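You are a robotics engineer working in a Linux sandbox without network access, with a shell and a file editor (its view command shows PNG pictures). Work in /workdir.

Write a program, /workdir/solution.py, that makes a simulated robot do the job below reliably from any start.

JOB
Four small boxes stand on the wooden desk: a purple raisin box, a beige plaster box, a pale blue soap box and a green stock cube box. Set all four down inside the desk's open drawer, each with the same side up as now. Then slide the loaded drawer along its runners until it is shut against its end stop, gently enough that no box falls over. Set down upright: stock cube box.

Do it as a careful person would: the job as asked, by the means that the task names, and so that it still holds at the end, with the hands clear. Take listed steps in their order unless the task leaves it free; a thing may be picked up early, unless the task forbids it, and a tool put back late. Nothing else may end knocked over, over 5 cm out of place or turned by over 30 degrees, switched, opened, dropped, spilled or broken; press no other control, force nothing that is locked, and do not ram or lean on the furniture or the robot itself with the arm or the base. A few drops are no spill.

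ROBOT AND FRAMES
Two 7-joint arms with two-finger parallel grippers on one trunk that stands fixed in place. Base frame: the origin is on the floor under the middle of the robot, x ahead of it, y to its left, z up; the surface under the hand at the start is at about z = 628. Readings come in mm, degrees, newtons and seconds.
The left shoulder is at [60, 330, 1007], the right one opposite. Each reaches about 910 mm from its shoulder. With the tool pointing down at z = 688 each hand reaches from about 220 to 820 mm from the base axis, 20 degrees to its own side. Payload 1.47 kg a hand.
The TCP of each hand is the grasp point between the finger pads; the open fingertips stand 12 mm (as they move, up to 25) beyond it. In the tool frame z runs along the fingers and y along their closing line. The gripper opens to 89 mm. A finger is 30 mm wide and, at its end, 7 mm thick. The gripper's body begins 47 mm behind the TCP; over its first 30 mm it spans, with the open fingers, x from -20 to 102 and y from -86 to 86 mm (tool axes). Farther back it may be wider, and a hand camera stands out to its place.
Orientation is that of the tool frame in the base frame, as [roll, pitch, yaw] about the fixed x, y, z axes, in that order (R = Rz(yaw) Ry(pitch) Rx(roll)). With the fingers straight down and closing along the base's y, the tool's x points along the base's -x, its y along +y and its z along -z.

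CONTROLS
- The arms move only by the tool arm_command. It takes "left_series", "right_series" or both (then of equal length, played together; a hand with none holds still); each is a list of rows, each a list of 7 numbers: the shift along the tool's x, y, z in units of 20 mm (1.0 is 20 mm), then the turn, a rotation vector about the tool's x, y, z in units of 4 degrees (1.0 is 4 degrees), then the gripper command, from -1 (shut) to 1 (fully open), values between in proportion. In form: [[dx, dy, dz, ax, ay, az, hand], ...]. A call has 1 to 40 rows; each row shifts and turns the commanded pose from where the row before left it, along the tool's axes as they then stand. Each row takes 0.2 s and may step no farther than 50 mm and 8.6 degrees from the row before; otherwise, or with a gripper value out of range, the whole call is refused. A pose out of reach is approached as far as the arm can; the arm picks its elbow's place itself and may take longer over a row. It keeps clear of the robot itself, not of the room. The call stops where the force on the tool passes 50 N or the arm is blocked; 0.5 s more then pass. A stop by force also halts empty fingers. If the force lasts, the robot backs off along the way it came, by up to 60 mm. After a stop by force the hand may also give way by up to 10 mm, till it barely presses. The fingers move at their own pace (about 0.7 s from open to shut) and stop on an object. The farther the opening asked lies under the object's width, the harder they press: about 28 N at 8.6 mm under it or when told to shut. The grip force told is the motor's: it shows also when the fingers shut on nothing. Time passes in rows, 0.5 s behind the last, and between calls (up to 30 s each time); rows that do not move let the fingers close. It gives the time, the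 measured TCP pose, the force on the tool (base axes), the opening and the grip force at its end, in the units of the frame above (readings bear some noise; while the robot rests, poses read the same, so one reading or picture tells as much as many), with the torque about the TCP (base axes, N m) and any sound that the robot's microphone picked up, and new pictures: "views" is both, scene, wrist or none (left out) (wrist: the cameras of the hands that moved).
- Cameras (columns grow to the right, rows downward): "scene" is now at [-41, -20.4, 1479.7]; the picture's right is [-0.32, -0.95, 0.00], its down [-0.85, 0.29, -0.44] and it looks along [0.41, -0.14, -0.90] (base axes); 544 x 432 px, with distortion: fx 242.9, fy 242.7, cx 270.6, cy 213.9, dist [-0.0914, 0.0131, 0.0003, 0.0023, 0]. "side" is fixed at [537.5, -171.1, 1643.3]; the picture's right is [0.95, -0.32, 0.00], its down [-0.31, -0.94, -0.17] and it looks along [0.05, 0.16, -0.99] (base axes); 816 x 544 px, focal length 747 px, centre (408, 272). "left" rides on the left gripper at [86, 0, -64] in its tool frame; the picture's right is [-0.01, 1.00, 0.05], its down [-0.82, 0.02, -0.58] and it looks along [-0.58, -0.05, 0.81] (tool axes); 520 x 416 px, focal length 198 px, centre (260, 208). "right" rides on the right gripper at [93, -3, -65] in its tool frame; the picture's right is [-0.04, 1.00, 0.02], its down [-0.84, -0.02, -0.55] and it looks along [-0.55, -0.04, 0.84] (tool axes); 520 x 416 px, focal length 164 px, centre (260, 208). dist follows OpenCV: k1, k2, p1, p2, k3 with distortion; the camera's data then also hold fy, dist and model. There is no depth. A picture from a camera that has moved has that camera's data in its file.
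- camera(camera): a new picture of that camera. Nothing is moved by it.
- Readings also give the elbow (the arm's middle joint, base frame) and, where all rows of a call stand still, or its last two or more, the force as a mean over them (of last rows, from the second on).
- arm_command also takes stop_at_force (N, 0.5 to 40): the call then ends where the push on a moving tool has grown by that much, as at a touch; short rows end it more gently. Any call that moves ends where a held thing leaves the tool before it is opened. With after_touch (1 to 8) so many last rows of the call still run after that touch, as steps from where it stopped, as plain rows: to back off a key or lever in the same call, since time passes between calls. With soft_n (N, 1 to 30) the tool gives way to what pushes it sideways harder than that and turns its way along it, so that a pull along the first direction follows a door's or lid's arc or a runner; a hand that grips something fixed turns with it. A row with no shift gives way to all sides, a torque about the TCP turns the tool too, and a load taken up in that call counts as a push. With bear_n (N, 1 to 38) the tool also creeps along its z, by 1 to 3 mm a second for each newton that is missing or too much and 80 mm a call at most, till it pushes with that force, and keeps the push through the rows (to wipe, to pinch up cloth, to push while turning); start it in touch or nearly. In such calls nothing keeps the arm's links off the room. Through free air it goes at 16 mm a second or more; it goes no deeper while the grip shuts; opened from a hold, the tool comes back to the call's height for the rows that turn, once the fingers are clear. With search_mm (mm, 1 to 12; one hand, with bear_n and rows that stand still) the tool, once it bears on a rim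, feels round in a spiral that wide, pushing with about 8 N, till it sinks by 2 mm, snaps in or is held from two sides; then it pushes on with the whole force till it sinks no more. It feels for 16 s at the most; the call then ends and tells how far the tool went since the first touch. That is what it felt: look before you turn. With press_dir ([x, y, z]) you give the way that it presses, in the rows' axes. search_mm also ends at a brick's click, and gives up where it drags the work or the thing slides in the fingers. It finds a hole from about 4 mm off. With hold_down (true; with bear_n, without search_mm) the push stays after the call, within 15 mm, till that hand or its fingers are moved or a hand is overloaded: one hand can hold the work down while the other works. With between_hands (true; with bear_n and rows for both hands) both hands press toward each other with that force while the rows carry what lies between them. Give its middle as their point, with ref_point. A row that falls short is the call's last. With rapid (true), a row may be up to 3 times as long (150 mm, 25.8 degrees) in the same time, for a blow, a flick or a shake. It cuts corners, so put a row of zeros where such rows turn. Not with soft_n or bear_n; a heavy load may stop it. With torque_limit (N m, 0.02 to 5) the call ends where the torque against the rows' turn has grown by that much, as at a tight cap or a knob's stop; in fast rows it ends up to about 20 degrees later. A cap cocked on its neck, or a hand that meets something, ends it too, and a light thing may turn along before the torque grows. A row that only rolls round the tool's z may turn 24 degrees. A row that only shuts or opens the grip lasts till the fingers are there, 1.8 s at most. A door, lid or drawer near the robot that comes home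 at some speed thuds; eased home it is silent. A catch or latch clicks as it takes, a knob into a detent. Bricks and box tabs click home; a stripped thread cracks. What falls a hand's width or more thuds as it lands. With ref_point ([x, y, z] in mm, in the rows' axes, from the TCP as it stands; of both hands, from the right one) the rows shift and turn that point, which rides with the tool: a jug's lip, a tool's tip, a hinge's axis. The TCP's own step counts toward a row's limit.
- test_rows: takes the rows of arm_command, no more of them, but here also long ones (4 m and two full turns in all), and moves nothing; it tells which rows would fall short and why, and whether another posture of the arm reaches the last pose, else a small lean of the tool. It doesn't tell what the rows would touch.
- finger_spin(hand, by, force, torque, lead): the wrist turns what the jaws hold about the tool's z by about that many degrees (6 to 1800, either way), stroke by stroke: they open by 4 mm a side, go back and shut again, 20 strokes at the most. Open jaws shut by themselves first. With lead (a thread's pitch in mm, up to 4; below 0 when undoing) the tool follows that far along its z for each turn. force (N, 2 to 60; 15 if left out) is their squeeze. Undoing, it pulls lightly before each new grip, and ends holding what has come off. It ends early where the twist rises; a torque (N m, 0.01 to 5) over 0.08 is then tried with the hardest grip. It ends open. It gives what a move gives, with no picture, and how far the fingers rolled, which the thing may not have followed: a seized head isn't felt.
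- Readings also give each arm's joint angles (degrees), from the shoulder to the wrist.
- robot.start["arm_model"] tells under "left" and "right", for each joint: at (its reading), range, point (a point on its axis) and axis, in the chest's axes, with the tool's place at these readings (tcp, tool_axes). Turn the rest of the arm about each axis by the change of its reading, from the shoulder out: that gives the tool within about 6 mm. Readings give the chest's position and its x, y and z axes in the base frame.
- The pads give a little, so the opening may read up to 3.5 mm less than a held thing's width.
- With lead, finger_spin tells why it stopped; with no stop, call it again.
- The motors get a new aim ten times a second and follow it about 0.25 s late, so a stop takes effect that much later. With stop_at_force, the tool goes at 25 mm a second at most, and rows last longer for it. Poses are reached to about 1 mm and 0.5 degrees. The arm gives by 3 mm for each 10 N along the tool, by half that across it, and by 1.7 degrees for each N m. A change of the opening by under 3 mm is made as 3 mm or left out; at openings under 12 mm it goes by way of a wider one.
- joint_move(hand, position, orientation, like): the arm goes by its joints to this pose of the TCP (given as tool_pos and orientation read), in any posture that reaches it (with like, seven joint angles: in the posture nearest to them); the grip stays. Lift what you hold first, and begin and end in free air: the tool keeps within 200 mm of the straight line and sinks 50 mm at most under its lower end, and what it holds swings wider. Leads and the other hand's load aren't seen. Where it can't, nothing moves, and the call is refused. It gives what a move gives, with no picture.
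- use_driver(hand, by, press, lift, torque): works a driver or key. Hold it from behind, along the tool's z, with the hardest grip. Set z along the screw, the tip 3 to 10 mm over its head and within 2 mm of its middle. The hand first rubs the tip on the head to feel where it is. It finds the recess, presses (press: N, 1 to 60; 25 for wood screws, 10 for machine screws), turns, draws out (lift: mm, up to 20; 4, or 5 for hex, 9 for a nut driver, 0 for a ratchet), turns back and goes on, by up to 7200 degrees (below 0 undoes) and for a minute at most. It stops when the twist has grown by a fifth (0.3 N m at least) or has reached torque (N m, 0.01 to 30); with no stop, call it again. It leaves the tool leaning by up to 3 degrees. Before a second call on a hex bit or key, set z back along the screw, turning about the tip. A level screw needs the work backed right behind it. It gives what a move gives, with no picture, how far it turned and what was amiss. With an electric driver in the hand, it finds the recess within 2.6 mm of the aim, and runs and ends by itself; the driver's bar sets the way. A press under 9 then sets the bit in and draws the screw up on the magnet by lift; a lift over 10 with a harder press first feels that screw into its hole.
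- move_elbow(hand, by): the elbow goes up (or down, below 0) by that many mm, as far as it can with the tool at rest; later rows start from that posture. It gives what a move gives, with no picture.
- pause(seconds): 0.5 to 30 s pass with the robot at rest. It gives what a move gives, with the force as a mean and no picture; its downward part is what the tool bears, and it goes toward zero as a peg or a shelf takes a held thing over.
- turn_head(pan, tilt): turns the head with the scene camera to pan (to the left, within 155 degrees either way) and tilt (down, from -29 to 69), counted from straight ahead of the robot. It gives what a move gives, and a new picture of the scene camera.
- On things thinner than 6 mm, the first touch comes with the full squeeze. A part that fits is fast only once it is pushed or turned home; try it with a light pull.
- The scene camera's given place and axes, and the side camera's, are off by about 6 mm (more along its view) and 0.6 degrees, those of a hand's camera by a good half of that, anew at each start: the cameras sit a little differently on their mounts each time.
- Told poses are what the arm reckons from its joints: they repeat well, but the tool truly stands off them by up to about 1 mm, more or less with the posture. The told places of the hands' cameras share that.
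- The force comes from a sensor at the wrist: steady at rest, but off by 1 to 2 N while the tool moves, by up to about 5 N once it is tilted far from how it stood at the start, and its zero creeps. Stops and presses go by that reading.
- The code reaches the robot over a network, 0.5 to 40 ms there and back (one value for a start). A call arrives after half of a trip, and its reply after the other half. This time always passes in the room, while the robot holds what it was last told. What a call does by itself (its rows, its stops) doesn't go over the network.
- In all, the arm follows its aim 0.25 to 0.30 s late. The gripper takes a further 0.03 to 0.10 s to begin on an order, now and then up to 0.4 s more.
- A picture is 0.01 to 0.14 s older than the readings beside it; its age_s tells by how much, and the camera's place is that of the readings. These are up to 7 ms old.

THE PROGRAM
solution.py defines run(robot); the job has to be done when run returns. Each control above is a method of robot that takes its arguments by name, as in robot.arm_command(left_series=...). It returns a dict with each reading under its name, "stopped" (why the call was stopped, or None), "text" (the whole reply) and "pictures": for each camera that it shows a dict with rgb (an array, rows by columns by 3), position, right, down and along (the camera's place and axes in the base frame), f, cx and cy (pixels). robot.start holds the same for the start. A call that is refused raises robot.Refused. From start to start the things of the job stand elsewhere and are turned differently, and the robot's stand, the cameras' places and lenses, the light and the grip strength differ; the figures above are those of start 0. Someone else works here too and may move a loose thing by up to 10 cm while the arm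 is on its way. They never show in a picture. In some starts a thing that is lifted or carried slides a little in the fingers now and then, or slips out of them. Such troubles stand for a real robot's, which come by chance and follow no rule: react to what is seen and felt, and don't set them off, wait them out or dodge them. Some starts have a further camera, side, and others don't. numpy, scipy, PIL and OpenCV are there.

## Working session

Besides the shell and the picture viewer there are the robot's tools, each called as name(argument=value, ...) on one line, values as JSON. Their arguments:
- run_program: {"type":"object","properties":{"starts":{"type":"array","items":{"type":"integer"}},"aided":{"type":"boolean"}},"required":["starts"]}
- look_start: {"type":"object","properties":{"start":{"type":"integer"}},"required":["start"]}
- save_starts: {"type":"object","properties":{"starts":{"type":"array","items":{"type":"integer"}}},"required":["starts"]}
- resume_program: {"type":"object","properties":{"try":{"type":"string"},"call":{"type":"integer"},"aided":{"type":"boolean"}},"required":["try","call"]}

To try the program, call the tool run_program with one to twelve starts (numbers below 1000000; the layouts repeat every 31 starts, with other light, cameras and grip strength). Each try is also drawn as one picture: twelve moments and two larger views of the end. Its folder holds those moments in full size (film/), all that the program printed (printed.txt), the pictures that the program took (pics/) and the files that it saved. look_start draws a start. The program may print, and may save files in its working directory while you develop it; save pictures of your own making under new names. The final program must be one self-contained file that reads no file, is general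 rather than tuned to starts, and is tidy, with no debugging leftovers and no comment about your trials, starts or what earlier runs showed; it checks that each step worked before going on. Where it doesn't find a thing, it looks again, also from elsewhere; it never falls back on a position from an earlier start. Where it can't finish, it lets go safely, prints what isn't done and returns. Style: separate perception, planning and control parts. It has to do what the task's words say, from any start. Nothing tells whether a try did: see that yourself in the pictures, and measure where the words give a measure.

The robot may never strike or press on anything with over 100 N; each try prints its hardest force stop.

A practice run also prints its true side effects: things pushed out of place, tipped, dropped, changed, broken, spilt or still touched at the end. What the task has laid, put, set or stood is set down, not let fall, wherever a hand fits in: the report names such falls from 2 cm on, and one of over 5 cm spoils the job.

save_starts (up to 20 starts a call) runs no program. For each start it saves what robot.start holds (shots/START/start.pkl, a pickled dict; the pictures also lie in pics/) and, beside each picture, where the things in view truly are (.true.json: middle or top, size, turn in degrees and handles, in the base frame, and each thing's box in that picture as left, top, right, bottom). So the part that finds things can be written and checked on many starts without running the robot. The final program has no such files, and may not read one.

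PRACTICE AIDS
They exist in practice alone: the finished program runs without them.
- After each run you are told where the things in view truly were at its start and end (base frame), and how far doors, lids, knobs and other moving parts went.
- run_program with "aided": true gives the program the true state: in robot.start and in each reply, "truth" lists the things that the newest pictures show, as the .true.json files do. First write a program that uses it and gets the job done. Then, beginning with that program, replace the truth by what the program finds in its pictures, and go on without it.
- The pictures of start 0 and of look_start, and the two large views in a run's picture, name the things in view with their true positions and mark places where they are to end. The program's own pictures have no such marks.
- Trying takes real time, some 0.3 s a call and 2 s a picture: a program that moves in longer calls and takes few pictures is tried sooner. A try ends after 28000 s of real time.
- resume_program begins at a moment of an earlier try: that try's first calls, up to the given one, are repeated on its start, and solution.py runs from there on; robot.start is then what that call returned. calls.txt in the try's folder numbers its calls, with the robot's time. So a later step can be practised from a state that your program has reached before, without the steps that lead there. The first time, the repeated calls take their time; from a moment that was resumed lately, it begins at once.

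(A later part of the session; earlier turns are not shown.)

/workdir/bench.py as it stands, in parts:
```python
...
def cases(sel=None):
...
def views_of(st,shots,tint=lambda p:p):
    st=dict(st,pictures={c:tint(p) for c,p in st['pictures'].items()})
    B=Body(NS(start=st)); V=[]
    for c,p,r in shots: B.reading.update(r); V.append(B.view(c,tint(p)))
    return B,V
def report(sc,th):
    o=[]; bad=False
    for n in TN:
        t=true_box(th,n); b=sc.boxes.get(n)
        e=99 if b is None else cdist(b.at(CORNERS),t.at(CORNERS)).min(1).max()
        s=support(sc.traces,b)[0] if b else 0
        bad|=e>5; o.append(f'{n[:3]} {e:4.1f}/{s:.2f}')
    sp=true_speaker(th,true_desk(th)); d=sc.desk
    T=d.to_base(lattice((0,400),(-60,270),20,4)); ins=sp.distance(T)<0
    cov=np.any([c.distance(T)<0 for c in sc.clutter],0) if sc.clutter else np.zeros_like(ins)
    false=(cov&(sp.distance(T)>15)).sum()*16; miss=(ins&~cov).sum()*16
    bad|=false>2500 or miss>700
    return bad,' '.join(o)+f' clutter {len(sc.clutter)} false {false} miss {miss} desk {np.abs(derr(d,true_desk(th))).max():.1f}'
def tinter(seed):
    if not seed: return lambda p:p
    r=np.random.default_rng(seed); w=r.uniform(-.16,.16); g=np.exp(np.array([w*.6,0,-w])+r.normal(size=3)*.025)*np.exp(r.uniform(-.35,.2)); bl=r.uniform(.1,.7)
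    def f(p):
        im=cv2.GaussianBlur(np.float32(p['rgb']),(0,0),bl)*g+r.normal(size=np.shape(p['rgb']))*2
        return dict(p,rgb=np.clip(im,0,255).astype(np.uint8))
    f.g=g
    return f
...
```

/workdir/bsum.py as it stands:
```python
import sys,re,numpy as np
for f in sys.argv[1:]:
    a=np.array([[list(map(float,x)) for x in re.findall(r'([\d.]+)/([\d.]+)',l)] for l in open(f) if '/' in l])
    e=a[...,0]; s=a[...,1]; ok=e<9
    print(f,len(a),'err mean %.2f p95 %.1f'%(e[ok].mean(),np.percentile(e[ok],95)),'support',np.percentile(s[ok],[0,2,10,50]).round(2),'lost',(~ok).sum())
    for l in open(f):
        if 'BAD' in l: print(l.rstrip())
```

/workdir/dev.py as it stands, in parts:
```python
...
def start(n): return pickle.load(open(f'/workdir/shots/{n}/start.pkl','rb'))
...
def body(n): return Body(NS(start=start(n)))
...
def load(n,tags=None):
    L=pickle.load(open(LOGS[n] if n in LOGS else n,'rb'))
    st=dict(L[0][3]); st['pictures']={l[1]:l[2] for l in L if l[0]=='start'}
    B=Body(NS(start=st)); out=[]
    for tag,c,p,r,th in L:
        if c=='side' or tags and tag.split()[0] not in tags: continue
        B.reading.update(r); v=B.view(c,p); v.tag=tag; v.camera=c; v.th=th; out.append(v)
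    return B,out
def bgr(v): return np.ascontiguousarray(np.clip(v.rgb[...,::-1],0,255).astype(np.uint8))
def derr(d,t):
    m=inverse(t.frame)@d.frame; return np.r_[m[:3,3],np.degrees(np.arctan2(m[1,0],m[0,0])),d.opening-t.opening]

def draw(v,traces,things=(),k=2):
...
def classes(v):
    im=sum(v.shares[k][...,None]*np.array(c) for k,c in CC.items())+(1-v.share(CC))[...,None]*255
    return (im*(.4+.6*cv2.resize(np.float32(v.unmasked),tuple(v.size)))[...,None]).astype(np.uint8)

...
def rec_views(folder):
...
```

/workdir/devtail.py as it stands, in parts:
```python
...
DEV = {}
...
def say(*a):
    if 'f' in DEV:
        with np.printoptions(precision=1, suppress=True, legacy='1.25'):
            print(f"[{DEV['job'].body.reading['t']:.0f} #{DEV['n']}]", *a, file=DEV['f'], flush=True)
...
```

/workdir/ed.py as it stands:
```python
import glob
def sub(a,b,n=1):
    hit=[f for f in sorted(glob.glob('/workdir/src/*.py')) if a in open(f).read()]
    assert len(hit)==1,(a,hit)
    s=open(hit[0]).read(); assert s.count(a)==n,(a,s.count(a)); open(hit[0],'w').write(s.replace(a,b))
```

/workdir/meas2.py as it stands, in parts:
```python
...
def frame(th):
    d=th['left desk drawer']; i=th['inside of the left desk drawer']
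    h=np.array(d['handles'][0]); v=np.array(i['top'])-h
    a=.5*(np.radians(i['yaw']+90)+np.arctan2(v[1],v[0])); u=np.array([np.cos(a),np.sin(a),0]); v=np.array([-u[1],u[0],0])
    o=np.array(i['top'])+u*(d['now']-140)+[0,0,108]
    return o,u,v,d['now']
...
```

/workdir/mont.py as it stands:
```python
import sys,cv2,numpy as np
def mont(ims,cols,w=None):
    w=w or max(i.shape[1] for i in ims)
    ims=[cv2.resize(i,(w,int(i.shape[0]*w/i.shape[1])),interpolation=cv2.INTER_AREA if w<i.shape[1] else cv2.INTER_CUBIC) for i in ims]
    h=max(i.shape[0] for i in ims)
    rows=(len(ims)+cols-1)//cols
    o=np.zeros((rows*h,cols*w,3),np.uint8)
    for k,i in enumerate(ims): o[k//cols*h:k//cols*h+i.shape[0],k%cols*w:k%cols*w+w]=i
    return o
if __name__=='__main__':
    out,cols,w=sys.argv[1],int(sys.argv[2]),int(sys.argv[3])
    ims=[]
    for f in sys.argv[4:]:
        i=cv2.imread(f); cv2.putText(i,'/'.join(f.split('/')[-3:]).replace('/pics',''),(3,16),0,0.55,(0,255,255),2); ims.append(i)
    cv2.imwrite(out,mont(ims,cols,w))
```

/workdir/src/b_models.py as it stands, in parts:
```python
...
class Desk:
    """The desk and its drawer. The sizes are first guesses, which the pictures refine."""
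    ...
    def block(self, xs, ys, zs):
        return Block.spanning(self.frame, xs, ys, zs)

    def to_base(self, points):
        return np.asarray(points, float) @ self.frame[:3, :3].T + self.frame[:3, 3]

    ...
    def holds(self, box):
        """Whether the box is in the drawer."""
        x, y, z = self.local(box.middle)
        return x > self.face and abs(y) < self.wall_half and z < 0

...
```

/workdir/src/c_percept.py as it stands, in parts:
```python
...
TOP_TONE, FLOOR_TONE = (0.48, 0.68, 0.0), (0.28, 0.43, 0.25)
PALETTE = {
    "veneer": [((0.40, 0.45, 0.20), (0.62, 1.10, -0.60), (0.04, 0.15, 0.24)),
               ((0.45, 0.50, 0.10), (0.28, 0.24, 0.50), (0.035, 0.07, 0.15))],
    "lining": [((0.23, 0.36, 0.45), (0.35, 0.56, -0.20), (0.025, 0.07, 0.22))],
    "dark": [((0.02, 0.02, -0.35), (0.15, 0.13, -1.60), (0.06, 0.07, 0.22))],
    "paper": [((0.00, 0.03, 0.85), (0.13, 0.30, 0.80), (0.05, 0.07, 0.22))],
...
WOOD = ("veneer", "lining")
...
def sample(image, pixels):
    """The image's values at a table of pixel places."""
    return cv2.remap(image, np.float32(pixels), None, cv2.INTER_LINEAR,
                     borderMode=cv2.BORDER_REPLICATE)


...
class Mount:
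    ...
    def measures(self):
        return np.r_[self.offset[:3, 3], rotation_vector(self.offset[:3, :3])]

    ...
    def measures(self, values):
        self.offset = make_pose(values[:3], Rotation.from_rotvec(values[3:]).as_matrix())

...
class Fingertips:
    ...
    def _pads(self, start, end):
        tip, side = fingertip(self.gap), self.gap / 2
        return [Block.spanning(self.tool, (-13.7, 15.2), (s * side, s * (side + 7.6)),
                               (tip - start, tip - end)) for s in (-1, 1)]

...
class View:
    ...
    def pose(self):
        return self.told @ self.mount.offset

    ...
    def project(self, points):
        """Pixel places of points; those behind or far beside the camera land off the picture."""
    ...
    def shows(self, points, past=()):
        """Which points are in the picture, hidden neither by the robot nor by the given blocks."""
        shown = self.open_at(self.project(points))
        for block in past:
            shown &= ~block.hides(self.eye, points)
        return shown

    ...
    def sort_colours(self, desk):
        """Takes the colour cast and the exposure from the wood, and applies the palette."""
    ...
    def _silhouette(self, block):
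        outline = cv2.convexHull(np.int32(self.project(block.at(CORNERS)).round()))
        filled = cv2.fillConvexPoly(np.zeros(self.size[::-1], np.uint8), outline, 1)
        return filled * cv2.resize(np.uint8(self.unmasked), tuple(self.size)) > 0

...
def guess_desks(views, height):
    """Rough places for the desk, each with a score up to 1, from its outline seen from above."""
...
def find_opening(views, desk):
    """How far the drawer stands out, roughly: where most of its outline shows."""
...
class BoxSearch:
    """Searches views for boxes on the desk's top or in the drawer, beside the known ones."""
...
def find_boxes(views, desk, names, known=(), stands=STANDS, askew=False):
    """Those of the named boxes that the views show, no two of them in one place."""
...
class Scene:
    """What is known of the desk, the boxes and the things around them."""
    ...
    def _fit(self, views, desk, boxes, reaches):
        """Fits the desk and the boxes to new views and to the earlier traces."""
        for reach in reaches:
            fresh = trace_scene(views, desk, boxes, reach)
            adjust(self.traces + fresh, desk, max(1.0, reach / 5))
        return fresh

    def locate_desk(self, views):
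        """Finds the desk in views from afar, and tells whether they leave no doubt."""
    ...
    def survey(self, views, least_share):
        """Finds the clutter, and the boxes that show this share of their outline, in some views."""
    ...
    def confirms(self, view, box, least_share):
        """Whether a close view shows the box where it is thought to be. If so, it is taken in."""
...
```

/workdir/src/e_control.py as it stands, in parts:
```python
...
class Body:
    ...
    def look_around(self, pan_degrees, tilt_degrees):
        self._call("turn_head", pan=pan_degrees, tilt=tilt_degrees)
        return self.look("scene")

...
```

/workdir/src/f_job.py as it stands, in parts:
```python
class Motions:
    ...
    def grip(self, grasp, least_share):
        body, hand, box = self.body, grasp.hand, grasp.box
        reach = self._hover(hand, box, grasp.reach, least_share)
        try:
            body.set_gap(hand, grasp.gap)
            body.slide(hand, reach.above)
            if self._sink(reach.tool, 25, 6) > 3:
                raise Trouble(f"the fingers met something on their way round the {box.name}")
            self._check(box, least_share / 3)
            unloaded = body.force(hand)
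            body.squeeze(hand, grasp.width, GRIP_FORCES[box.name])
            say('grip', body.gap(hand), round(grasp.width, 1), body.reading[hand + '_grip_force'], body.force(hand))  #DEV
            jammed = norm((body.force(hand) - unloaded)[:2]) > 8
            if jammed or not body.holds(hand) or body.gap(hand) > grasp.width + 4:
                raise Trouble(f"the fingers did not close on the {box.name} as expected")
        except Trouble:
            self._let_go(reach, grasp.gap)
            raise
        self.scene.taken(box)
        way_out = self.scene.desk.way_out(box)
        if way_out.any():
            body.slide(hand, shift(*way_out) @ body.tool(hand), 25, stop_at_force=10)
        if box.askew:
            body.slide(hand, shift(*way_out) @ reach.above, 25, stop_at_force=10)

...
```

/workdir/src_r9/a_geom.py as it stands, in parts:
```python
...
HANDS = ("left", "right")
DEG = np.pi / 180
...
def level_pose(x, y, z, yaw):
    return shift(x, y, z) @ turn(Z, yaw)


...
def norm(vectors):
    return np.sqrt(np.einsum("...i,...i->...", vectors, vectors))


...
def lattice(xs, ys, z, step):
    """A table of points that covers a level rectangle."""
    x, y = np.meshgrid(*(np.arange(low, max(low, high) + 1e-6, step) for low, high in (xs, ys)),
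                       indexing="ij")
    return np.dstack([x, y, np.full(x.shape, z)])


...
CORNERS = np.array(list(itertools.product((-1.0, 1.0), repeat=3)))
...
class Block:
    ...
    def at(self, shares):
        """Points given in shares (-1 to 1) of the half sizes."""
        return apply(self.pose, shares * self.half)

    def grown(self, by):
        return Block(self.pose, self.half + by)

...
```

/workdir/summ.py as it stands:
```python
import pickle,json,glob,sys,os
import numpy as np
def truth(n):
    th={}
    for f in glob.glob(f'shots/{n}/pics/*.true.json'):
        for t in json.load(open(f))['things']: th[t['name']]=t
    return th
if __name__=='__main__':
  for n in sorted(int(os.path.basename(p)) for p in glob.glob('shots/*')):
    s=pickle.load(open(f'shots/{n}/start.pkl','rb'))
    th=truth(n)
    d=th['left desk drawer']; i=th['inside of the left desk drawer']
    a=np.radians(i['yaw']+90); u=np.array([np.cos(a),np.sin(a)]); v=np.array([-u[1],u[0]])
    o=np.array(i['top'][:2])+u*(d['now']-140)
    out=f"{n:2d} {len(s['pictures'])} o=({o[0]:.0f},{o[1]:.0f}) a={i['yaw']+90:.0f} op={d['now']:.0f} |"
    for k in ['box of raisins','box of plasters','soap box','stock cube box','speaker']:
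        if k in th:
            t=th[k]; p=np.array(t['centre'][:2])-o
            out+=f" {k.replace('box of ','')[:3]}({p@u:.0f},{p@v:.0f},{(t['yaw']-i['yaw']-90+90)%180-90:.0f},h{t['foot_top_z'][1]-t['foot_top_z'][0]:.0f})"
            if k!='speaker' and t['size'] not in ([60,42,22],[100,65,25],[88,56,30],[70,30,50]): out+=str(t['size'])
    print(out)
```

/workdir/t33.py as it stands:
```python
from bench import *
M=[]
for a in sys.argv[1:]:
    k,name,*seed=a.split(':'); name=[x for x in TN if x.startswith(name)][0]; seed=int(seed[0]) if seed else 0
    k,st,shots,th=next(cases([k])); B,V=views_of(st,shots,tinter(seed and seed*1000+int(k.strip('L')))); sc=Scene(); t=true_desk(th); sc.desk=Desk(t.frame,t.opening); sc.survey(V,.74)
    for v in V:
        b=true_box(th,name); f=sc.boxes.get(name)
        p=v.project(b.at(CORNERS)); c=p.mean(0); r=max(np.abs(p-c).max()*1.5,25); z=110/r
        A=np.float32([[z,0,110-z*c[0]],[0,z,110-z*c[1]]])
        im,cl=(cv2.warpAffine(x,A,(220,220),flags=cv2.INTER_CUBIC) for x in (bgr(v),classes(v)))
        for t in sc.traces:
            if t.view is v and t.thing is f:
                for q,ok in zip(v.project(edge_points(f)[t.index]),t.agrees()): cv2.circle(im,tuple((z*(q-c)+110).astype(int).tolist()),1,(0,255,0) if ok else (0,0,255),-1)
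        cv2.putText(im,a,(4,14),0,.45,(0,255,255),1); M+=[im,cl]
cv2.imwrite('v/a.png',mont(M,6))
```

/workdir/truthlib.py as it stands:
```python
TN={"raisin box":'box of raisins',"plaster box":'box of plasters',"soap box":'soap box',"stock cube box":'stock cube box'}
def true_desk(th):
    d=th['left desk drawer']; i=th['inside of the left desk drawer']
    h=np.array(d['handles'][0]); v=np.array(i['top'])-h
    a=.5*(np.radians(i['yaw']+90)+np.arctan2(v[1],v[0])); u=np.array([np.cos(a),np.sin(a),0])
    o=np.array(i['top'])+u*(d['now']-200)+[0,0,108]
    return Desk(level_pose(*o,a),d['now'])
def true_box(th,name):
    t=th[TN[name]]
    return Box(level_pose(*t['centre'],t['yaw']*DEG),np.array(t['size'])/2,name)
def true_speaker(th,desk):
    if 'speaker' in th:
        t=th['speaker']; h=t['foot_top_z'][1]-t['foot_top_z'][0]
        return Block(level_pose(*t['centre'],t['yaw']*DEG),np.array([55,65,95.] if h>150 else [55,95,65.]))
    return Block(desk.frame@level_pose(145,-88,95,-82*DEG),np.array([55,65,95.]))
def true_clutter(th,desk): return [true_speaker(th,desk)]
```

```bash
cd /workdir && cat > t34.py <<'P'
from bench import *
np.set_printoptions(precision=2,suppress=True,linewidth=220,floatmode='fixed',sign=' ')
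R=[];K=[]
for k,st,shots,th in cases():
    B,V=views_of(st,shots); d=true_desk(th); bx={n:true_box(th,n) for n in TN}
    for v in V:
        def tones(p,past=()): return sample(v.tones,v.project(p))[v.shows(p,past)]
        top=np.median(tones(d.to_base(lattice((10,420),(-30,270),0,12))),0)
        fm=np.any([v._silhouette(p.grown(-1.5)) for p in v.fingertips._pads(2,32)],0) if 0 else None
        m=np.zeros(v.size[::-1],np.uint8)
        for p in v.fingertips._pads(4,32): cv2.fillConvexPoly(m,cv2.convexHull(np.int32(v.project(p.grown(-1.5).at(CORNERS)))),1)
        r,g,b=np.log(np.mean(v.rgb[m>0],0)); fin=np.array([r-g,g-b,g])
        smooth=cv2.blur(v.tones,(5,5)); grey=np.median(smooth[(np.abs(smooth[...,1])<0.25)&(np.abs(smooth[...,0])<0.2)&(np.abs(smooth[...,2]-4.5)<0.9)],0)
        o=[top,fin,grey]
        for n in ('plaster box','soap box'):
            t=tones(bx[n].at(lattice((-.7,.7),(-.7,.7),1,.1)))
            o.append(np.median(t[t[:,2]>np.percentile(t[:,2],55)],0)-(0,0,top[2]) if len(t)>150 else np.full(3,np.nan))
        R.append(o);K.append(k)
R=np.array(R); pickle.dump((K,R),open('v/t34.pkl','wb'))
for i,n in ((3,'pla'),(4,'soap')):
    ok=~np.isnan(R[:,i,0])
    for c in (0,1):
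        y=R[ok,i,c]; o=f'{n} ch{c} mean {y.mean():.2f} sd {y.std():.3f} '
        for nm,js in (('top',[0]),('fin',[1]),('grey',[2]),('top+fin',[0,1]),('all',[0,1,2])):
            A=np.c_[R[ok][:,js,c],np.ones(ok.sum())]; w=np.linalg.lstsq(A,y,rcond=None)[0]; e=y-A@w; o+=f'| {nm} {w} sd {e.std():.3f} max {np.abs(e).max():.2f} '
        print(o)
for k,r in zip(K,R):
    if k in ('136','148','96'): print(k,*r)
P
python t34.py
```

```text
pla ch0 mean 0.09 sd 0.061 | top [ 0.55 -0.17] sd 0.046 max 0.12 | fin [ 0.49 -0.01] sd 0.051 max 0.13 | grey [ 0.82  0.02] sd 0.045 max 0.12 | top+fin [ 0.46  0.12 -0.15] sd 0.045 max 0.13 | all [ 0.30 -0.11  0.60 -0.08] sd 0.043 max 0.13 
pla ch1 mean 0.14 sd 0.083 | top [ 0.28 -0.03] sd 0.073 max 0.26 | fin [ 0.53  0.02] sd 0.068 max 0.20 | grey [ 1.13  0.07] sd 0.058 max 0.17 | top+fin [ 0.19  0.44 -0.08] sd 0.062 max 0.20 | all [ 0.13  0.11  0.84 -0.02] sd 0.055 max 0.17 
soap ch0 mean -0.01 sd 0.049 | top [ 0.47 -0.23] sd 0.032 max 0.11 | fin [ 0.55 -0.12] sd 0.026 max 0.07 | grey [ 0.80 -0.07] sd 0.023 max 0.08 | top+fin [ 0.15  0.43 -0.16] sd 0.025 max 0.08 | all [ 0.04  0.19  0.52 -0.11] sd 0.021 max 0.08 
soap ch1 mean 0.00 sd 0.046 | top [ 0.08 -0.04] sd 0.044 max 0.16 | fin [ 0.33 -0.06] sd 0.035 max 0.12 | grey [ 0.71 -0.04] sd 0.027 max 0.10 | top+fin [ 0.02  0.32 -0.08] sd 0.035 max 0.12 | all [-0.02  0.04  0.67 -0.04] sd 0.026 max 0.10 
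96 [ 0.50  0.52  4.61] [ 0.15  0.18  3.25] [ 0.07  0.07  5.00] [ 0.10  0.13  0.80] [-0.02 -0.00  0.95]
96 [ 0.47  0.41  4.67] [ 0.19  0.15  3.71] [ 0.06  0.08  4.03] [ 0.06  0.04  0.75] [-0.01 -0.00  0.90]
96 [ 0.46  0.34  4.65] [ 0.15  0.19  3.31] [ 0.07  0.07  4.52] [ 0.10  0.11  0.72] [-0.00  0.00  0.92]
136 [ 0.54  0.75  4.06] [ 0.19  0.42  2.99] [ 0.08  0.20  4.86] [ 0.18  0.42  0.91] [-0.01  0.17  1.07]
136 [ 0.52  0.69  4.17] [ 0.19  0.36  3.17] [ 0.07  0.16  3.95] [ 0.17  0.42  0.85] [-0.00  0.18  1.04]
136 [ 0.52  0.69  4.14] [ 0.24  0.47  3.08] [ 0.09  0.19  3.80] [ 0.18  0.41  0.91] [-0.01  0.15  1.16]
148 [ 0.48  0.35  4.76] [ 0.17  0.03  3.45] [ 0.08 -0.02  4.09] [ 0.06  0.01  0.72] [-0.02 -0.02  0.78]
148 [ 0.47  0.39  4.76] [ 0.17  0.01  3.71] [ 0.08 -0.01  4.13] [ nan  nan  nan] [-0.02 -0.02  0.79]
148 [ 0.46  0.28  4.79] [ 0.29  0.17  3.34] [ 0.07 -0.04  4.15] [ 0.06  0.01  0.70] [-0.01 -0.00  0.77]
```

```bash
cd /workdir && python - <<'P'
from ed import sub
sub('''    def brownness(self, least=0.13, most=1.0):
        """From 1 for browns with a redness in this range to -1 for all other tones."""
        smooth = cv2.blur(self.tones, (5, 5))
        grey = smooth[(np.abs(smooth[..., 1]) < 0.14) & (np.abs(smooth[..., 2] - 4.5) < 0.9)]
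        cast = np.median(np.vstack([grey, np.zeros(3)]), 0) * (1, 1, 0)
        red, yellow, light = np.moveaxis(self.tones - np.float32(cast), -1, 0)
''','''    def tint(self):
        """The colour of the light, taken from what is nearly grey."""
        smooth = cv2.blur(self.tones, (5, 5))[::3, ::3]
        grey = smooth[(np.abs(smooth - GREY_TONE) < (0.17, 0.22, 0.9)).all(-1)]
        return (np.median(np.vstack([grey, GREY_TONE]), 0) - GREY_TONE) * (1, 1, 0)

    def brownness(self, least=0.21, most=1.0):
        """From 1 for browns with a redness in this range to -1 for all other tones."""
        red, yellow, light = np.moveaxis(self.tones - np.float32(self.tint()), -1, 0)
''')
sub('(yellow - 0.2) / 0.07','(yellow - 0.24) / 0.07')
sub('((0, (0.25, 1)), (45, (0.13, 0.4)), (45, (0.13, 1)))','((0, (0.33, 1)), (45, (0.21, 0.48)), (45, (0.21, 1)))')
sub('''TOP_TONE, FLOOR_TONE = (0.48, 0.68, 0.0), (0.28, 0.43, 0.25)''','''TOP_TONE, FLOOR_TONE, GREY_TONE = (0.48, 0.68, 0.0), (0.28, 0.43, 0.25), (0.08, 0.06, 4.5)''')
sub('''        """Takes the colour cast and the exposure from the wood, and applies the palette."""''','''        """Applies the palette, with the wood's shade and the exposure taken from the desk."""''')
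sub('''        cast, odds = np.median(casts, 0), {}
        for name, streaks in PALETTE.items():
            tones = self.tones - np.float32(cast * ((1, 0.5, 1) if name in WOOD else (0.5, 0.3, 1)))
''','''        of_wood = np.median(casts, 0) * (1, 0.5, 1)
        of_light, odds = 0.9 * self.tint() + of_wood * Z, {}
        for name, streaks in PALETTE.items():
            tones = self.tones - np.float32(of_wood if name in WOOD else of_light)
''')
P
cat > bdesk.py <<'P'
from bench import *
def all_():
    for k,st,shots,th in cases():
        if k[0]!='L' and int(k)>39: yield k,st,th
    for n in sorted(int(x) for x in os.listdir('shots')): yield str(n),start(n),truth(n)
half=int(sys.argv[1]); seed=int(sys.argv[2]); nb=n=0
for i,(k,st,th) in enumerate(all_()):
    if i%2!=half: continue
    B,_=views_of(st,[],tinter(seed and seed*1000+int(k))); sc=Scene(); ok=sc.locate_desk(list(B.first_views.values()))
    try: e=derr(sc.desk,true_desk(th))
    except KeyError: print(k,'no truth',ok); continue
    n+=1
    if not ok or np.abs(e[:3]).max()>20 or abs(e[3])>2 or abs(e[4])>25: nb+=1; print(k,ok,e,flush=True)
print('bad',nb,'of',n)
P
export OMP_NUM_THREADS=1 OPENBLAS_NUM_THREADS=1; (python bench.py 0,2 > v/b0.txt 2>&1 &  python bench.py 1,3 > v/b1.txt 2>&1; wait); python bsum.py v/b0.txt v/b1.txt;  (python bdesk.py 0 0 &  python bdesk.py 1 0 ; wait)
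```

```text
v/b0.txt 84 err mean 1.55 p95 2.7 support [0.78 0.81 0.89 0.97] lost 1
103  2 BAD rai  1.3/0.96 pla  2.0/0.92 soa  1.8/0.97 sto  1.0/1.00 clutter 1 false 0 miss 720 desk 2.3 2s [0.93, 0.86, 0.73]
99   0 BAD rai  1.4/0.96 pla  2.3/0.93 soa  1.6/1.00 sto  1.2/1.00 clutter 1 false 0 miss 736 desk 0.9 2s 0
L25  2 BAD rai  2.2/0.96 pla 99.0/0.00 soa  2.0/0.96 sto  2.4/0.97 clutter 1 false 0 miss 112 desk 4.7 5s [1.33, 1.19, 1.0]
v/b1.txt 84 err mean 1.53 p95 2.7 support [0.77 0.83 0.88 0.97] lost 1
99   3 BAD rai  1.7/0.95 pla  2.4/0.94 soa  1.7/1.00 sto  1.2/1.00 clutter 1 false 0 miss 704 desk 2.8 2s [1.14, 1.05, 1.05]
L25  3 BAD rai  2.1/0.95 pla 99.0/0.00 soa  2.2/0.95 sto  2.5/0.97 clutter 1 false 0 miss 112 desk 2.4 5s [1.2, 1.12, 1.03]
3 False [ 0.1  0.8  1.7  0.  -0.2]
8 False [-7.   4.8  9.5 -0.2 -1.7]
9 False [ 21.1  -2.9 -81.3  -0.1  15.5]
bad 1 of 33
bad 2 of 33
```

```bash
cd /workdir && python t33.py L25:pla:0 L25:pla:2 136:rai:1 141:rai && python - <<'P'
from bench import *
M=[]
for n in (3,8,9):
    B,_=views_of(start(n),[]); V=list(B.first_views.values())
    for v in V:
        v.sort_colours(true_desk(truth(n))); M+=[cv2.resize(x,(260,208)) for x in (bgr(v),classes(v))]
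    print(n,[v.tint().round(2).tolist() for v in V],[round(float(s),2) for d,s in guess_desks(V,740)])
cv2.imwrite('v/b.png',mont(M,6))
P
```

```text
3 [[0.1, 0.09, 0.0], [0.05, 0.0, 0.0], [0.01, 0.02, -0.0]] [0.46, 0.42, 0.38, 0.36]
8 [[-0.04, 0.09, 0.0], [-0.0, 0.11, -0.0], [0.04, 0.02, 0.0]] [0.51, 0.41, 0.41, 0.35]
9 [[0.04, 0.05, 0.0], [-0.09, 0.04, -0.0], [0.01, 0.01, -0.0]] [0.61, 0.44, 0.43, 0.38]
```

View /workdir/v/a.png

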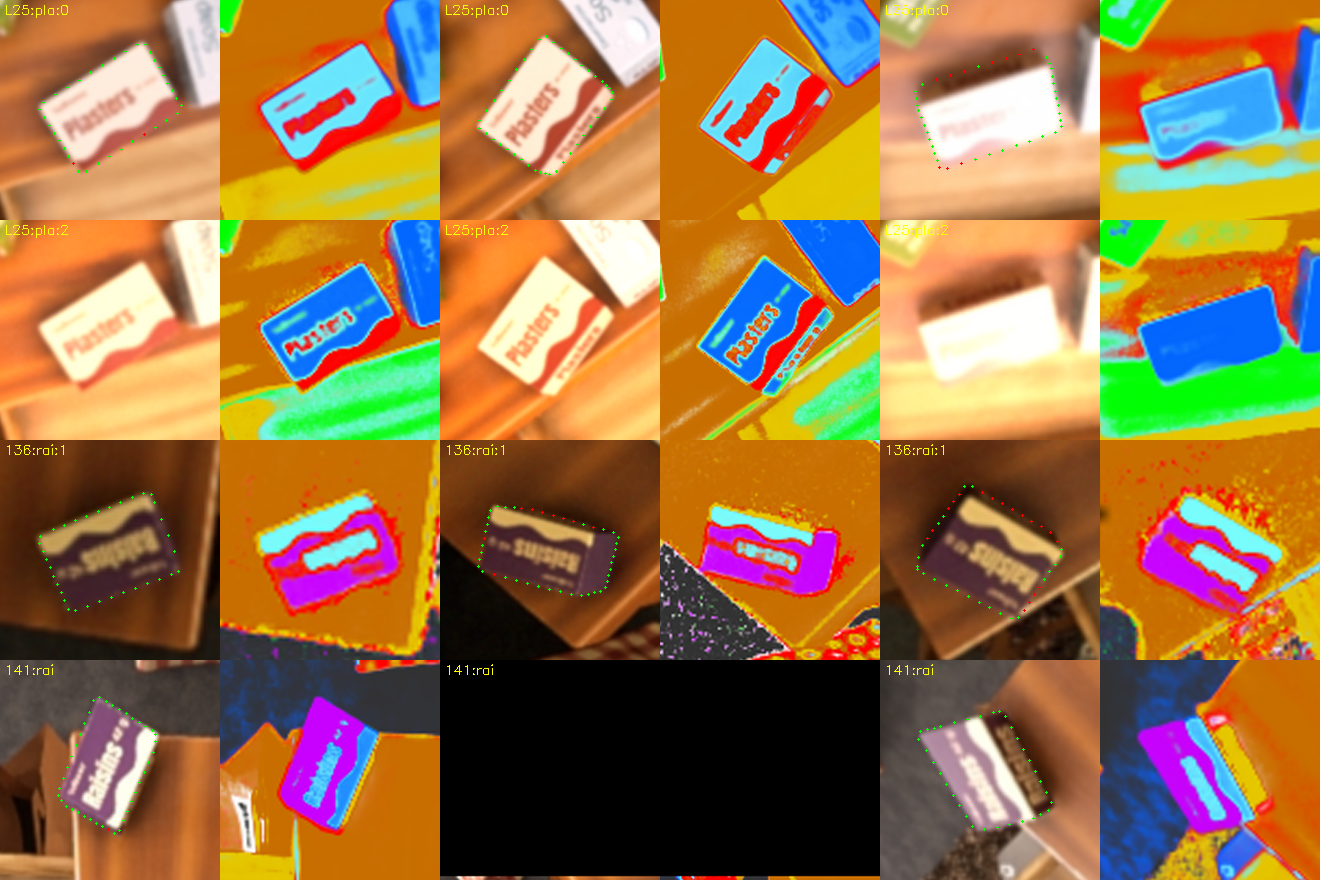

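View /workdir/v/b.png

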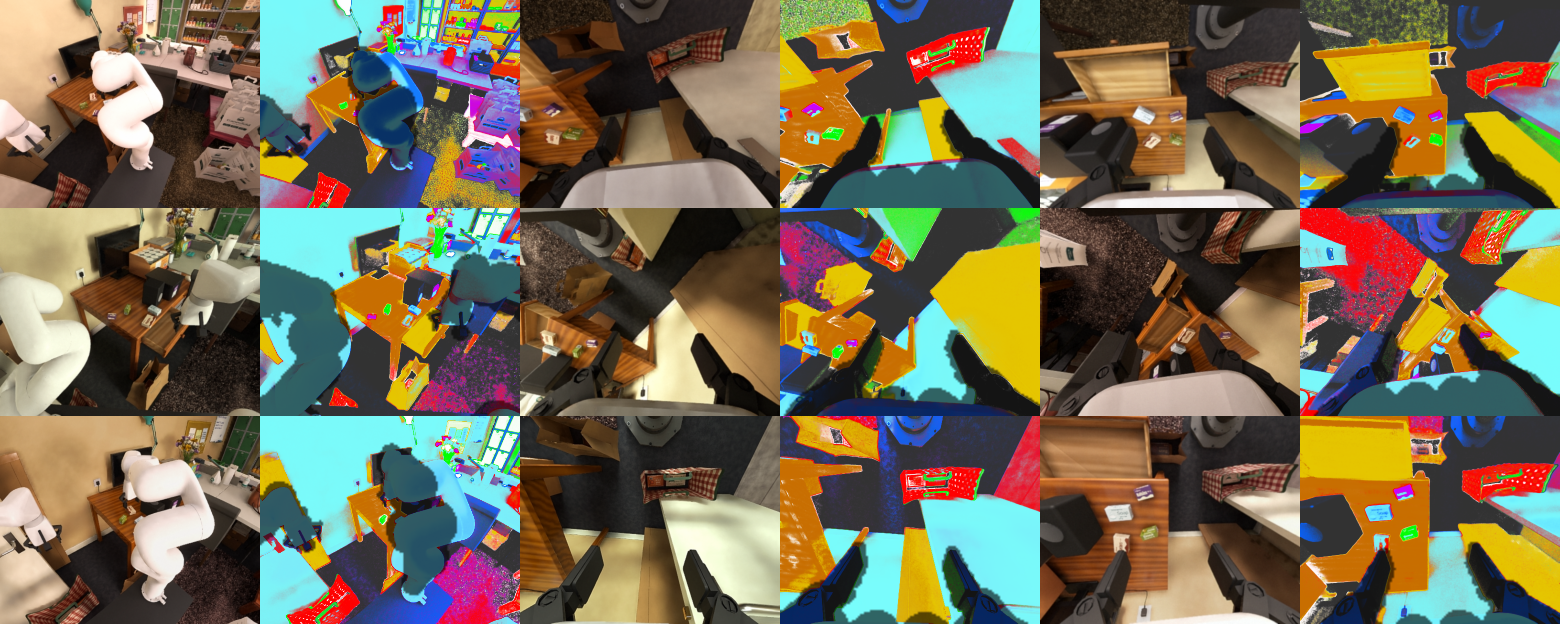

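```bash
cd /workdir && python - <<'P'
from ed import sub
sub('''def find_boxes(views, desk, names, known=(), stands=STANDS, askew=False):
    """Those of the named boxes that the views show, no two of them in one place."""
    searches = [BoxSearch(views, desk, in_drawer, known) for in_drawer in (False, True)]
''','''def find_boxes(views, desk, names, known=(), levels=LEVELS, stands=STANDS, askew=False):
    """Those of the named boxes that the views show, no two of them in one place."""
    searches = [BoxSearch(views, desk, level == "drawer", known) for level in levels]
''')
sub('''STANDS = [0, 1, 2]''','''LEVELS = "top", "drawer"
STANDS = [0, 1, 2]''')
sub('''        for stands, askew in [(STANDS, False), *(([s], False) for s in STANDS), (STANDS, True)]:
''','''        one_by_one = [([level], [stand], False) for level in LEVELS for stand in STANDS]
        for *ways, askew in [(LEVELS, STANDS, False), *one_by_one, (LEVELS, STANDS, True)]:
''')
sub('names, sure, stands, askew)','names, sure, *ways, askew)')
sub('''            if score > best:
''','''            say('desk', round(score, 2), round(share, 2), count, desk.measures[:5])  #DEV
            if score > best:
''')
P
sed -i "s#glob.glob('/workdir/src/#glob.glob('/workdir/'+os.environ.get('SRC','src')+'/#" dev.py
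export OMP_NUM_THREADS=1 OPENBLAS_NUM_THREADS=1; python bench.py 2,3 L25;  (SRC=src_r9 python bdesk.py 0 0 &  SRC=src_r9 python bdesk.py 1 0 ; wait); python - <<'P'
from bench import *
DEV.update(f=sys.stdout,job=NS(body=NS(reading={'t':0})),n=0)
for n in (3,8,9):
    B,_=views_of(start(n),[]); V=list(B.first_views.values()); print(n,true_desk(truth(n)).measures[:5]); Scene().locate_desk(V)
P
```

```text
L25  2     rai  2.5/0.97 pla  2.9/0.91 soa  2.4/0.96 sto  2.7/0.97 clutter 1 false 0 miss 128 desk 4.6 3s [1.33, 1.19, 1.0]
L25  3     rai  2.4/0.96 pla  2.9/0.87 soa  2.2/0.97 sto  2.5/0.97 clutter 1 false 0 miss 112 desk 2.6 3s [1.2, 1.12, 1.03]
bad 0 of 2
3 False [ 0.1  0.7  1.7 -0.  -0.2]
8 False [-7.2  4.9  9.9 -0.2 -1.7]
9 False [ 6.9 -1.  11.  -0.2  1.7]
bad 1 of 33
bad 2 of 33
3 [ 504.  -689.4  747.     0.1  229.1]
[0 #0] desk 0.95 0.5 46 [ 935.  -424.9  762.    -1.5   98.7]
[0 #0] desk 0.84 0.3 30 [1054.7 -431.2  745.5   -2.2  163. ]
[0 #0] desk 1.5 0.85 146 [ 504.  -688.6  748.7    0.1  228.9]
[0 #0] desk 0.85 0.22 104 [ 932.3 -493.5  761.1   -1.1  138.4]
8 [ 783.  -216.   748.     0.9  200. ]
[0 #0] desk 1.52 0.87 118 [ 774.9 -218.6  757.5    0.9  198.3]
[0 #0] desk 1.1 0.44 86 [831.  361.7 761.7  -0.7  69.3]
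[0 #0] desk 1.04 0.13 219 [ 673.9 -139.5  740.1    0.6  120.1]
[0 #0] desk 1.06 0.22 192 [ 796.6 -117.3  774.7    0.8   99.2]
9 [ 371.3 -747.3  745.    -0.   206.3]
[0 #0] desk 1.55 0.65 136 [ 392.3 -751.2  663.7   -0.1  221.8]
[0 #0] desk 0.97 0.07 99 [1099.1  114.5  781.3    1.   123.4]
[0 #0] desk 1.04 0.89 54 [ 873.2 -487.6  745.3   -1.6   18.9]
[0 #0] desk 1.18 0.8 76 [ 222.2 -741.7  750.2   -0.1   53.3]
```

```bash
cd /workdir && python - <<'P'
from bench import *
n=9
B,_=views_of(start(n),[]); V=list(B.first_views.values()); t=true_desk(truth(n)); sc=Scene()
desk,s=next(guess_desks(V,740))
for v in V: v.sort_colours(desk)
desk.opening=find_opening(V,desk); print(derr(desk,t)); M=[]
for r in (45,30,18,10,6):
    tr=sc._fit(V,desk,[],(r,)); print(r,derr(desk,t),desk.measures[5:])
    if r in (45,6): M+=[draw(v,tr,k=1)[:416,:520] for v in V]
cv2.imwrite('v/a.png',mont(M,3))
P
```

```text
[  8.3   7.7  -5.   -0.2 -14.3]
45 [ 14.3  -2.7 -43.2  -0.1  -2.7] [-107.9  287.3   27.   214.6  -34.   210.3  -42.4]
30 [ 18.8  -4.4 -79.3  -0.   12.2] [-107.7  290.8   27.   215.   -34.8  209.6  -41.4]
18 [ 20.6  -4.6 -81.2  -0.1  13.2] [-107.6  291.8   27.   217.6  -34.2  210.1  -41.6]
10 [ 21.5  -2.9 -85.7  -0.2  16. ] [-107.6  290.7   27.   215.4  -32.2  207.8  -44.2]
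6 [ 21.1  -2.9 -81.3  -0.1  15.5] [-107.8  289.8   27.   215.3  -30.7  208.   -45.8]
```

View /workdir/v/a.png

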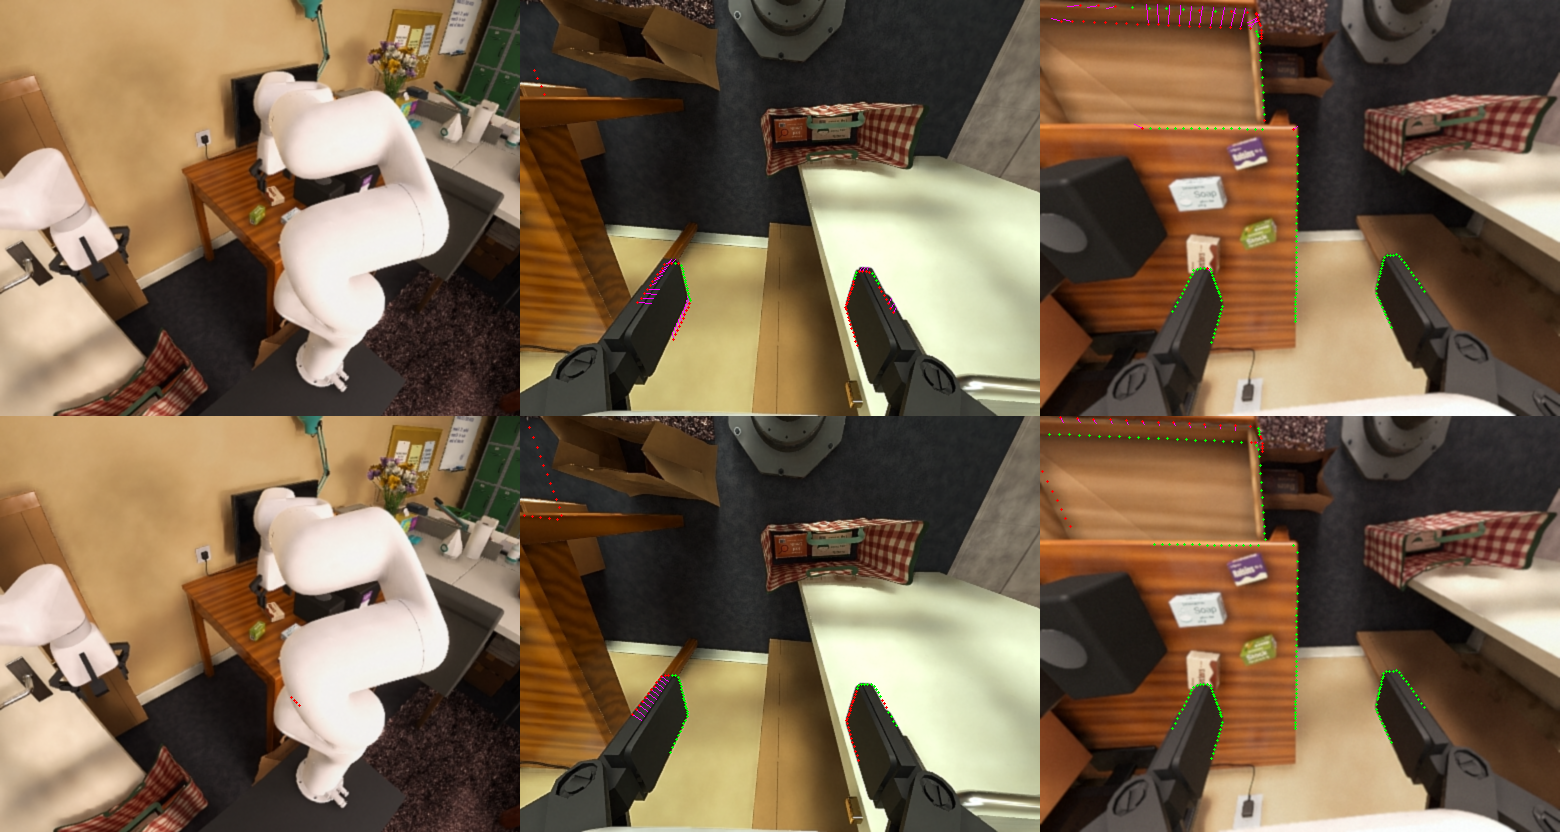

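```bash
cd /workdir && python - <<'P'
from ed import sub
sub('''        sizes = np.array([getattr(Desk, size) for size in self.SIZES])
        return np.r_[self.measures[:5], sizes], np.r_[20, 20, 6, 0.1, 20, 1 + 0.01 * np.abs(sizes)]
''','''        x, y, _, yaw, opening = self.measures[:5]
        sizes = np.array([getattr(Desk, size) for size in self.SIZES])
        return (np.r_[x, y, self.USUAL_HEIGHT, yaw, opening, sizes],
                np.r_[20, 20, 4, 0.1, 20, 1 + 0.01 * np.abs(sizes)])
''')
sub('''    FRONT_THICK = 19.0
''','''    USUAL_HEIGHT = 750.0
    FRONT_THICK = 19.0
''')
sub('''    DESK_HEIGHT = 740.0     # of a usual desk: where the search begins

''','')
sub('guess_desks(views, self.DESK_HEIGHT)','guess_desks(views)')
sub('def guess_desks(views, height):','def guess_desks(views):')
sub('(-1300, 1300), height, cell)','(-1300, 1300), Desk.USUAL_HEIGHT, cell)')
sub('''[(pad, ("dark",), 14)''','''[(pad, None, 14)''')
sub('''        filled = cv2.fillConvexPoly(np.zeros(self.size[::-1], np.uint8), outline, 1)
        return filled * cv2.resize(np.uint8(self.unmasked), tuple(self.size)) > 0

    def figure(self, block):''','''        return cv2.fillConvexPoly(np.zeros(self.size[::-1], np.uint8), outline, 1) > 0

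    def figure(self, block, of_robot):''')
sub('''        within = self._silhouette(block.grown(-1))
        around = self._silhouette(block.grown(14)) & ~self._silhouette(block.grown(1))
''','''        tells = of_robot | (cv2.resize(np.uint8(self.unmasked), tuple(self.size)) > 0)
        within = tells & self._silhouette(block.grown(-1))
        around = tells & self._silhouette(block.grown(14)) & ~self._silhouette(block.grown(1))
''')
sub('view.figure(block)','view.figure(block, own)')
sub('''        """Finds the desk in views from afar, and tells whether they leave no doubt."""''','''        """Finds the desk in views from afar, and gives a score; above 1.6 there is no doubt."""''')
sub('return best > 1.6','return best')
sub('''        for heads in ([], [(0, 50), (35, 55), (-35, 55)], [(80, 55), (-80, 55)]):
            views += [self.body.look_around(*head) for head in heads]
            if self.scene.locate_desk(views):
''','''        for pans, least_score in (((), 1.6), ((0, 35, -35), 1.5), ((80, -80), 1.25)):
            views += [self.body.look_around(pan, 55) for pan in pans]
            if self.scene.locate_desk(views) > least_score:
''')
P
sed -i 's/ok=sc.locate_desk(list(B.first_views.values()))/s_=sc.locate_desk(list(B.first_views.values())); ok=s_>1.6/; s/print(k,ok,e,flush/print(k,round(s_,2),e,flush/; s/miss>700/miss>900/' bdesk.py bench.py
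export OMP_NUM_THREADS=1 OPENBLAS_NUM_THREADS=1; python - <<'P'
from dev import *
z=[true_desk(truth(n)).frame[2,3] for n in range(31)]; print(min(z),max(z),np.mean(z))
P
(python bench.py 0 > v/b0.txt 2>&1 &  python bench.py 1 > v/b1.txt 2>&1; wait); python bsum.py v/b0.txt v/b1.txt;  (python bdesk.py 0 0 &  python bdesk.py 1 0 ; wait)
```

```text
731.0 750.0 741.5806451612904
v/b0.txt 42 err mean 1.59 p95 2.8 support [0.78 0.82 0.89 0.97] lost 0
v/b1.txt 42 err mean 1.63 p95 2.7 support [0.77 0.84 0.89 0.97] lost 0
3 1.5 [ 0.2  0.5  1.9 -0.  -0.3]
8 1.54 [-0.6  2.6  3.2 -0.2 -0.5]
9 1.52 [  7.8   0.8   4.9  -0.2 -15.7]
bad 1 of 33
bad 2 of 33
```

```bash
cd /workdir && python - <<'P'
from ed import sub
sub('USUAL_HEIGHT = 750.0','USUAL_HEIGHT = 740.0')
sub('np.r_[20, 20, 4, 0.1, 20,','np.r_[20, 20, 5, 0.1, 20,')
P
cat > bconf.py <<'P'
from bench import *
half=int(sys.argv[1]); R=[]; rng=np.random.default_rng(0)
class F:
    def write(s,t): s.t=getattr(s,'t','')+t
    def flush(s): pass
def conf(sc,v,b):
    f=F(); DEV.update(f=f,job=NS(body=NS(reading={'t':0})),n=0); sc.prints[b.name]=(None,None)
    sc.boxes[b.name]=b; sc.confirms(v,b,2); return [float(x) for x in f.t.split()[-3:]]
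for i,f in enumerate(sorted(glob.glob('runs/00[6-9]*/rec.pkl'))):
    if i%2!=half: continue
    f=f.split('/')[1]; B,vs=rec_views(f); vs=(v for v in vs if v.camera in HANDS); V=list(itertools.islice(vs,3))
    t=true_desk(V[-1].th); sc=Scene(); sc.desk=Desk(t.frame,t.opening); sc.survey(V,.7); T=list(sc.traces)
    for v in vs:
        if v.n>130: break
        tool=B.tool(v.camera); bx={n:true_box(v.th,n) for n in TN}; b=min(bx.values(),key=lambda b:norm((b.middle-tool[:3,3])[:2]))
        d=tool[:3,3]-b.middle
        if norm(d[:2])>45 or d[2]>135 or v.th[TN[b.name]]['tilt']>1 or B.reading[v.camera+'_grip_force']>2: continue
        kind='placed' if sc.desk.holds(b) else 'hover' if d[2]>50 else 'bottom'
        sc.boxes=dict(bx); sc.traces=list(T)
        near=replace(b,pose=b.pose@level_pose(*rng.normal(size=2)*1.2,0,rng.normal()*DEG))
        a=rng.uniform(0,7); r=rng.uniform(12,70); far=replace(b,pose=b.pose@level_pose(r*np.cos(a),r*np.sin(a),0,rng.normal()*.1))
        R.append((f,v.n,b.name,kind,conf(sc,v,near),r,conf(sc,v,far)))
pickle.dump(R,open(f'v/conf{half}.pkl','wb'))
P
cat > bconf2.py <<'P'
import pickle,numpy as np
R=sum((pickle.load(open(f'v/conf{h}.pkl','rb')) for h in (0,1)),[])
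for kind in ('hover','bottom','placed'):
    S=[r for r in R if r[3]==kind]; a=np.array([r[4] for r in S]); b=np.array([r[6] for r in S]); ok=a[:,1]>=12
    print(kind,len(S),'few',(~ok).sum(),'true share',np.percentile(a[ok,0],[0,2,10,50]).round(2),'moved',np.percentile(a[ok,2],[50,90,98,100]).round(1),'| far: few',(b[:,1]<12).sum(),'unmoved shares',np.sort(b[(b[:,2]<7)&(b[:,1]>=12),0])[-8:])
    for r in S:
        if r[4][1]>=12 and (r[4][0]<.6 or r[4][2]>7): print('   ',r[:5])
P
export OMP_NUM_THREADS=1 OPENBLAS_NUM_THREADS=1; (python bconf.py 0 & python bconf.py 1; wait); python bconf2.py
```

```text
hover 124 few 0 true share [0.73 0.9  0.95 1.  ] moved [2.5 3.9 5.  5.4] | far: few 0 unmoved shares [0.37 0.37 0.39 0.39 0.45 0.49 0.5  0.66]
bottom 105 few 0 true share [0.77 0.83 0.91 1.  ] moved [2.5 4.3 5.1 5.5] | far: few 0 unmoved shares [0.45 0.46 0.47 0.51 0.57 0.62 0.65 0.81]
placed 92 few 0 true share [0.87 0.89 0.97 1.  ] moved [2.8 4.7 6.9 8.4] | far: few 2 unmoved shares [0.31 0.33 0.39 0.45 0.46 0.47 0.56 0.67]
    ('007_start93', 37, 'stock cube box', 'placed', [0.89, 54.0, 8.4])
    ('009_start139', 130, 'stock cube box', 'placed', [1.0, 44.0, 7.3])
```

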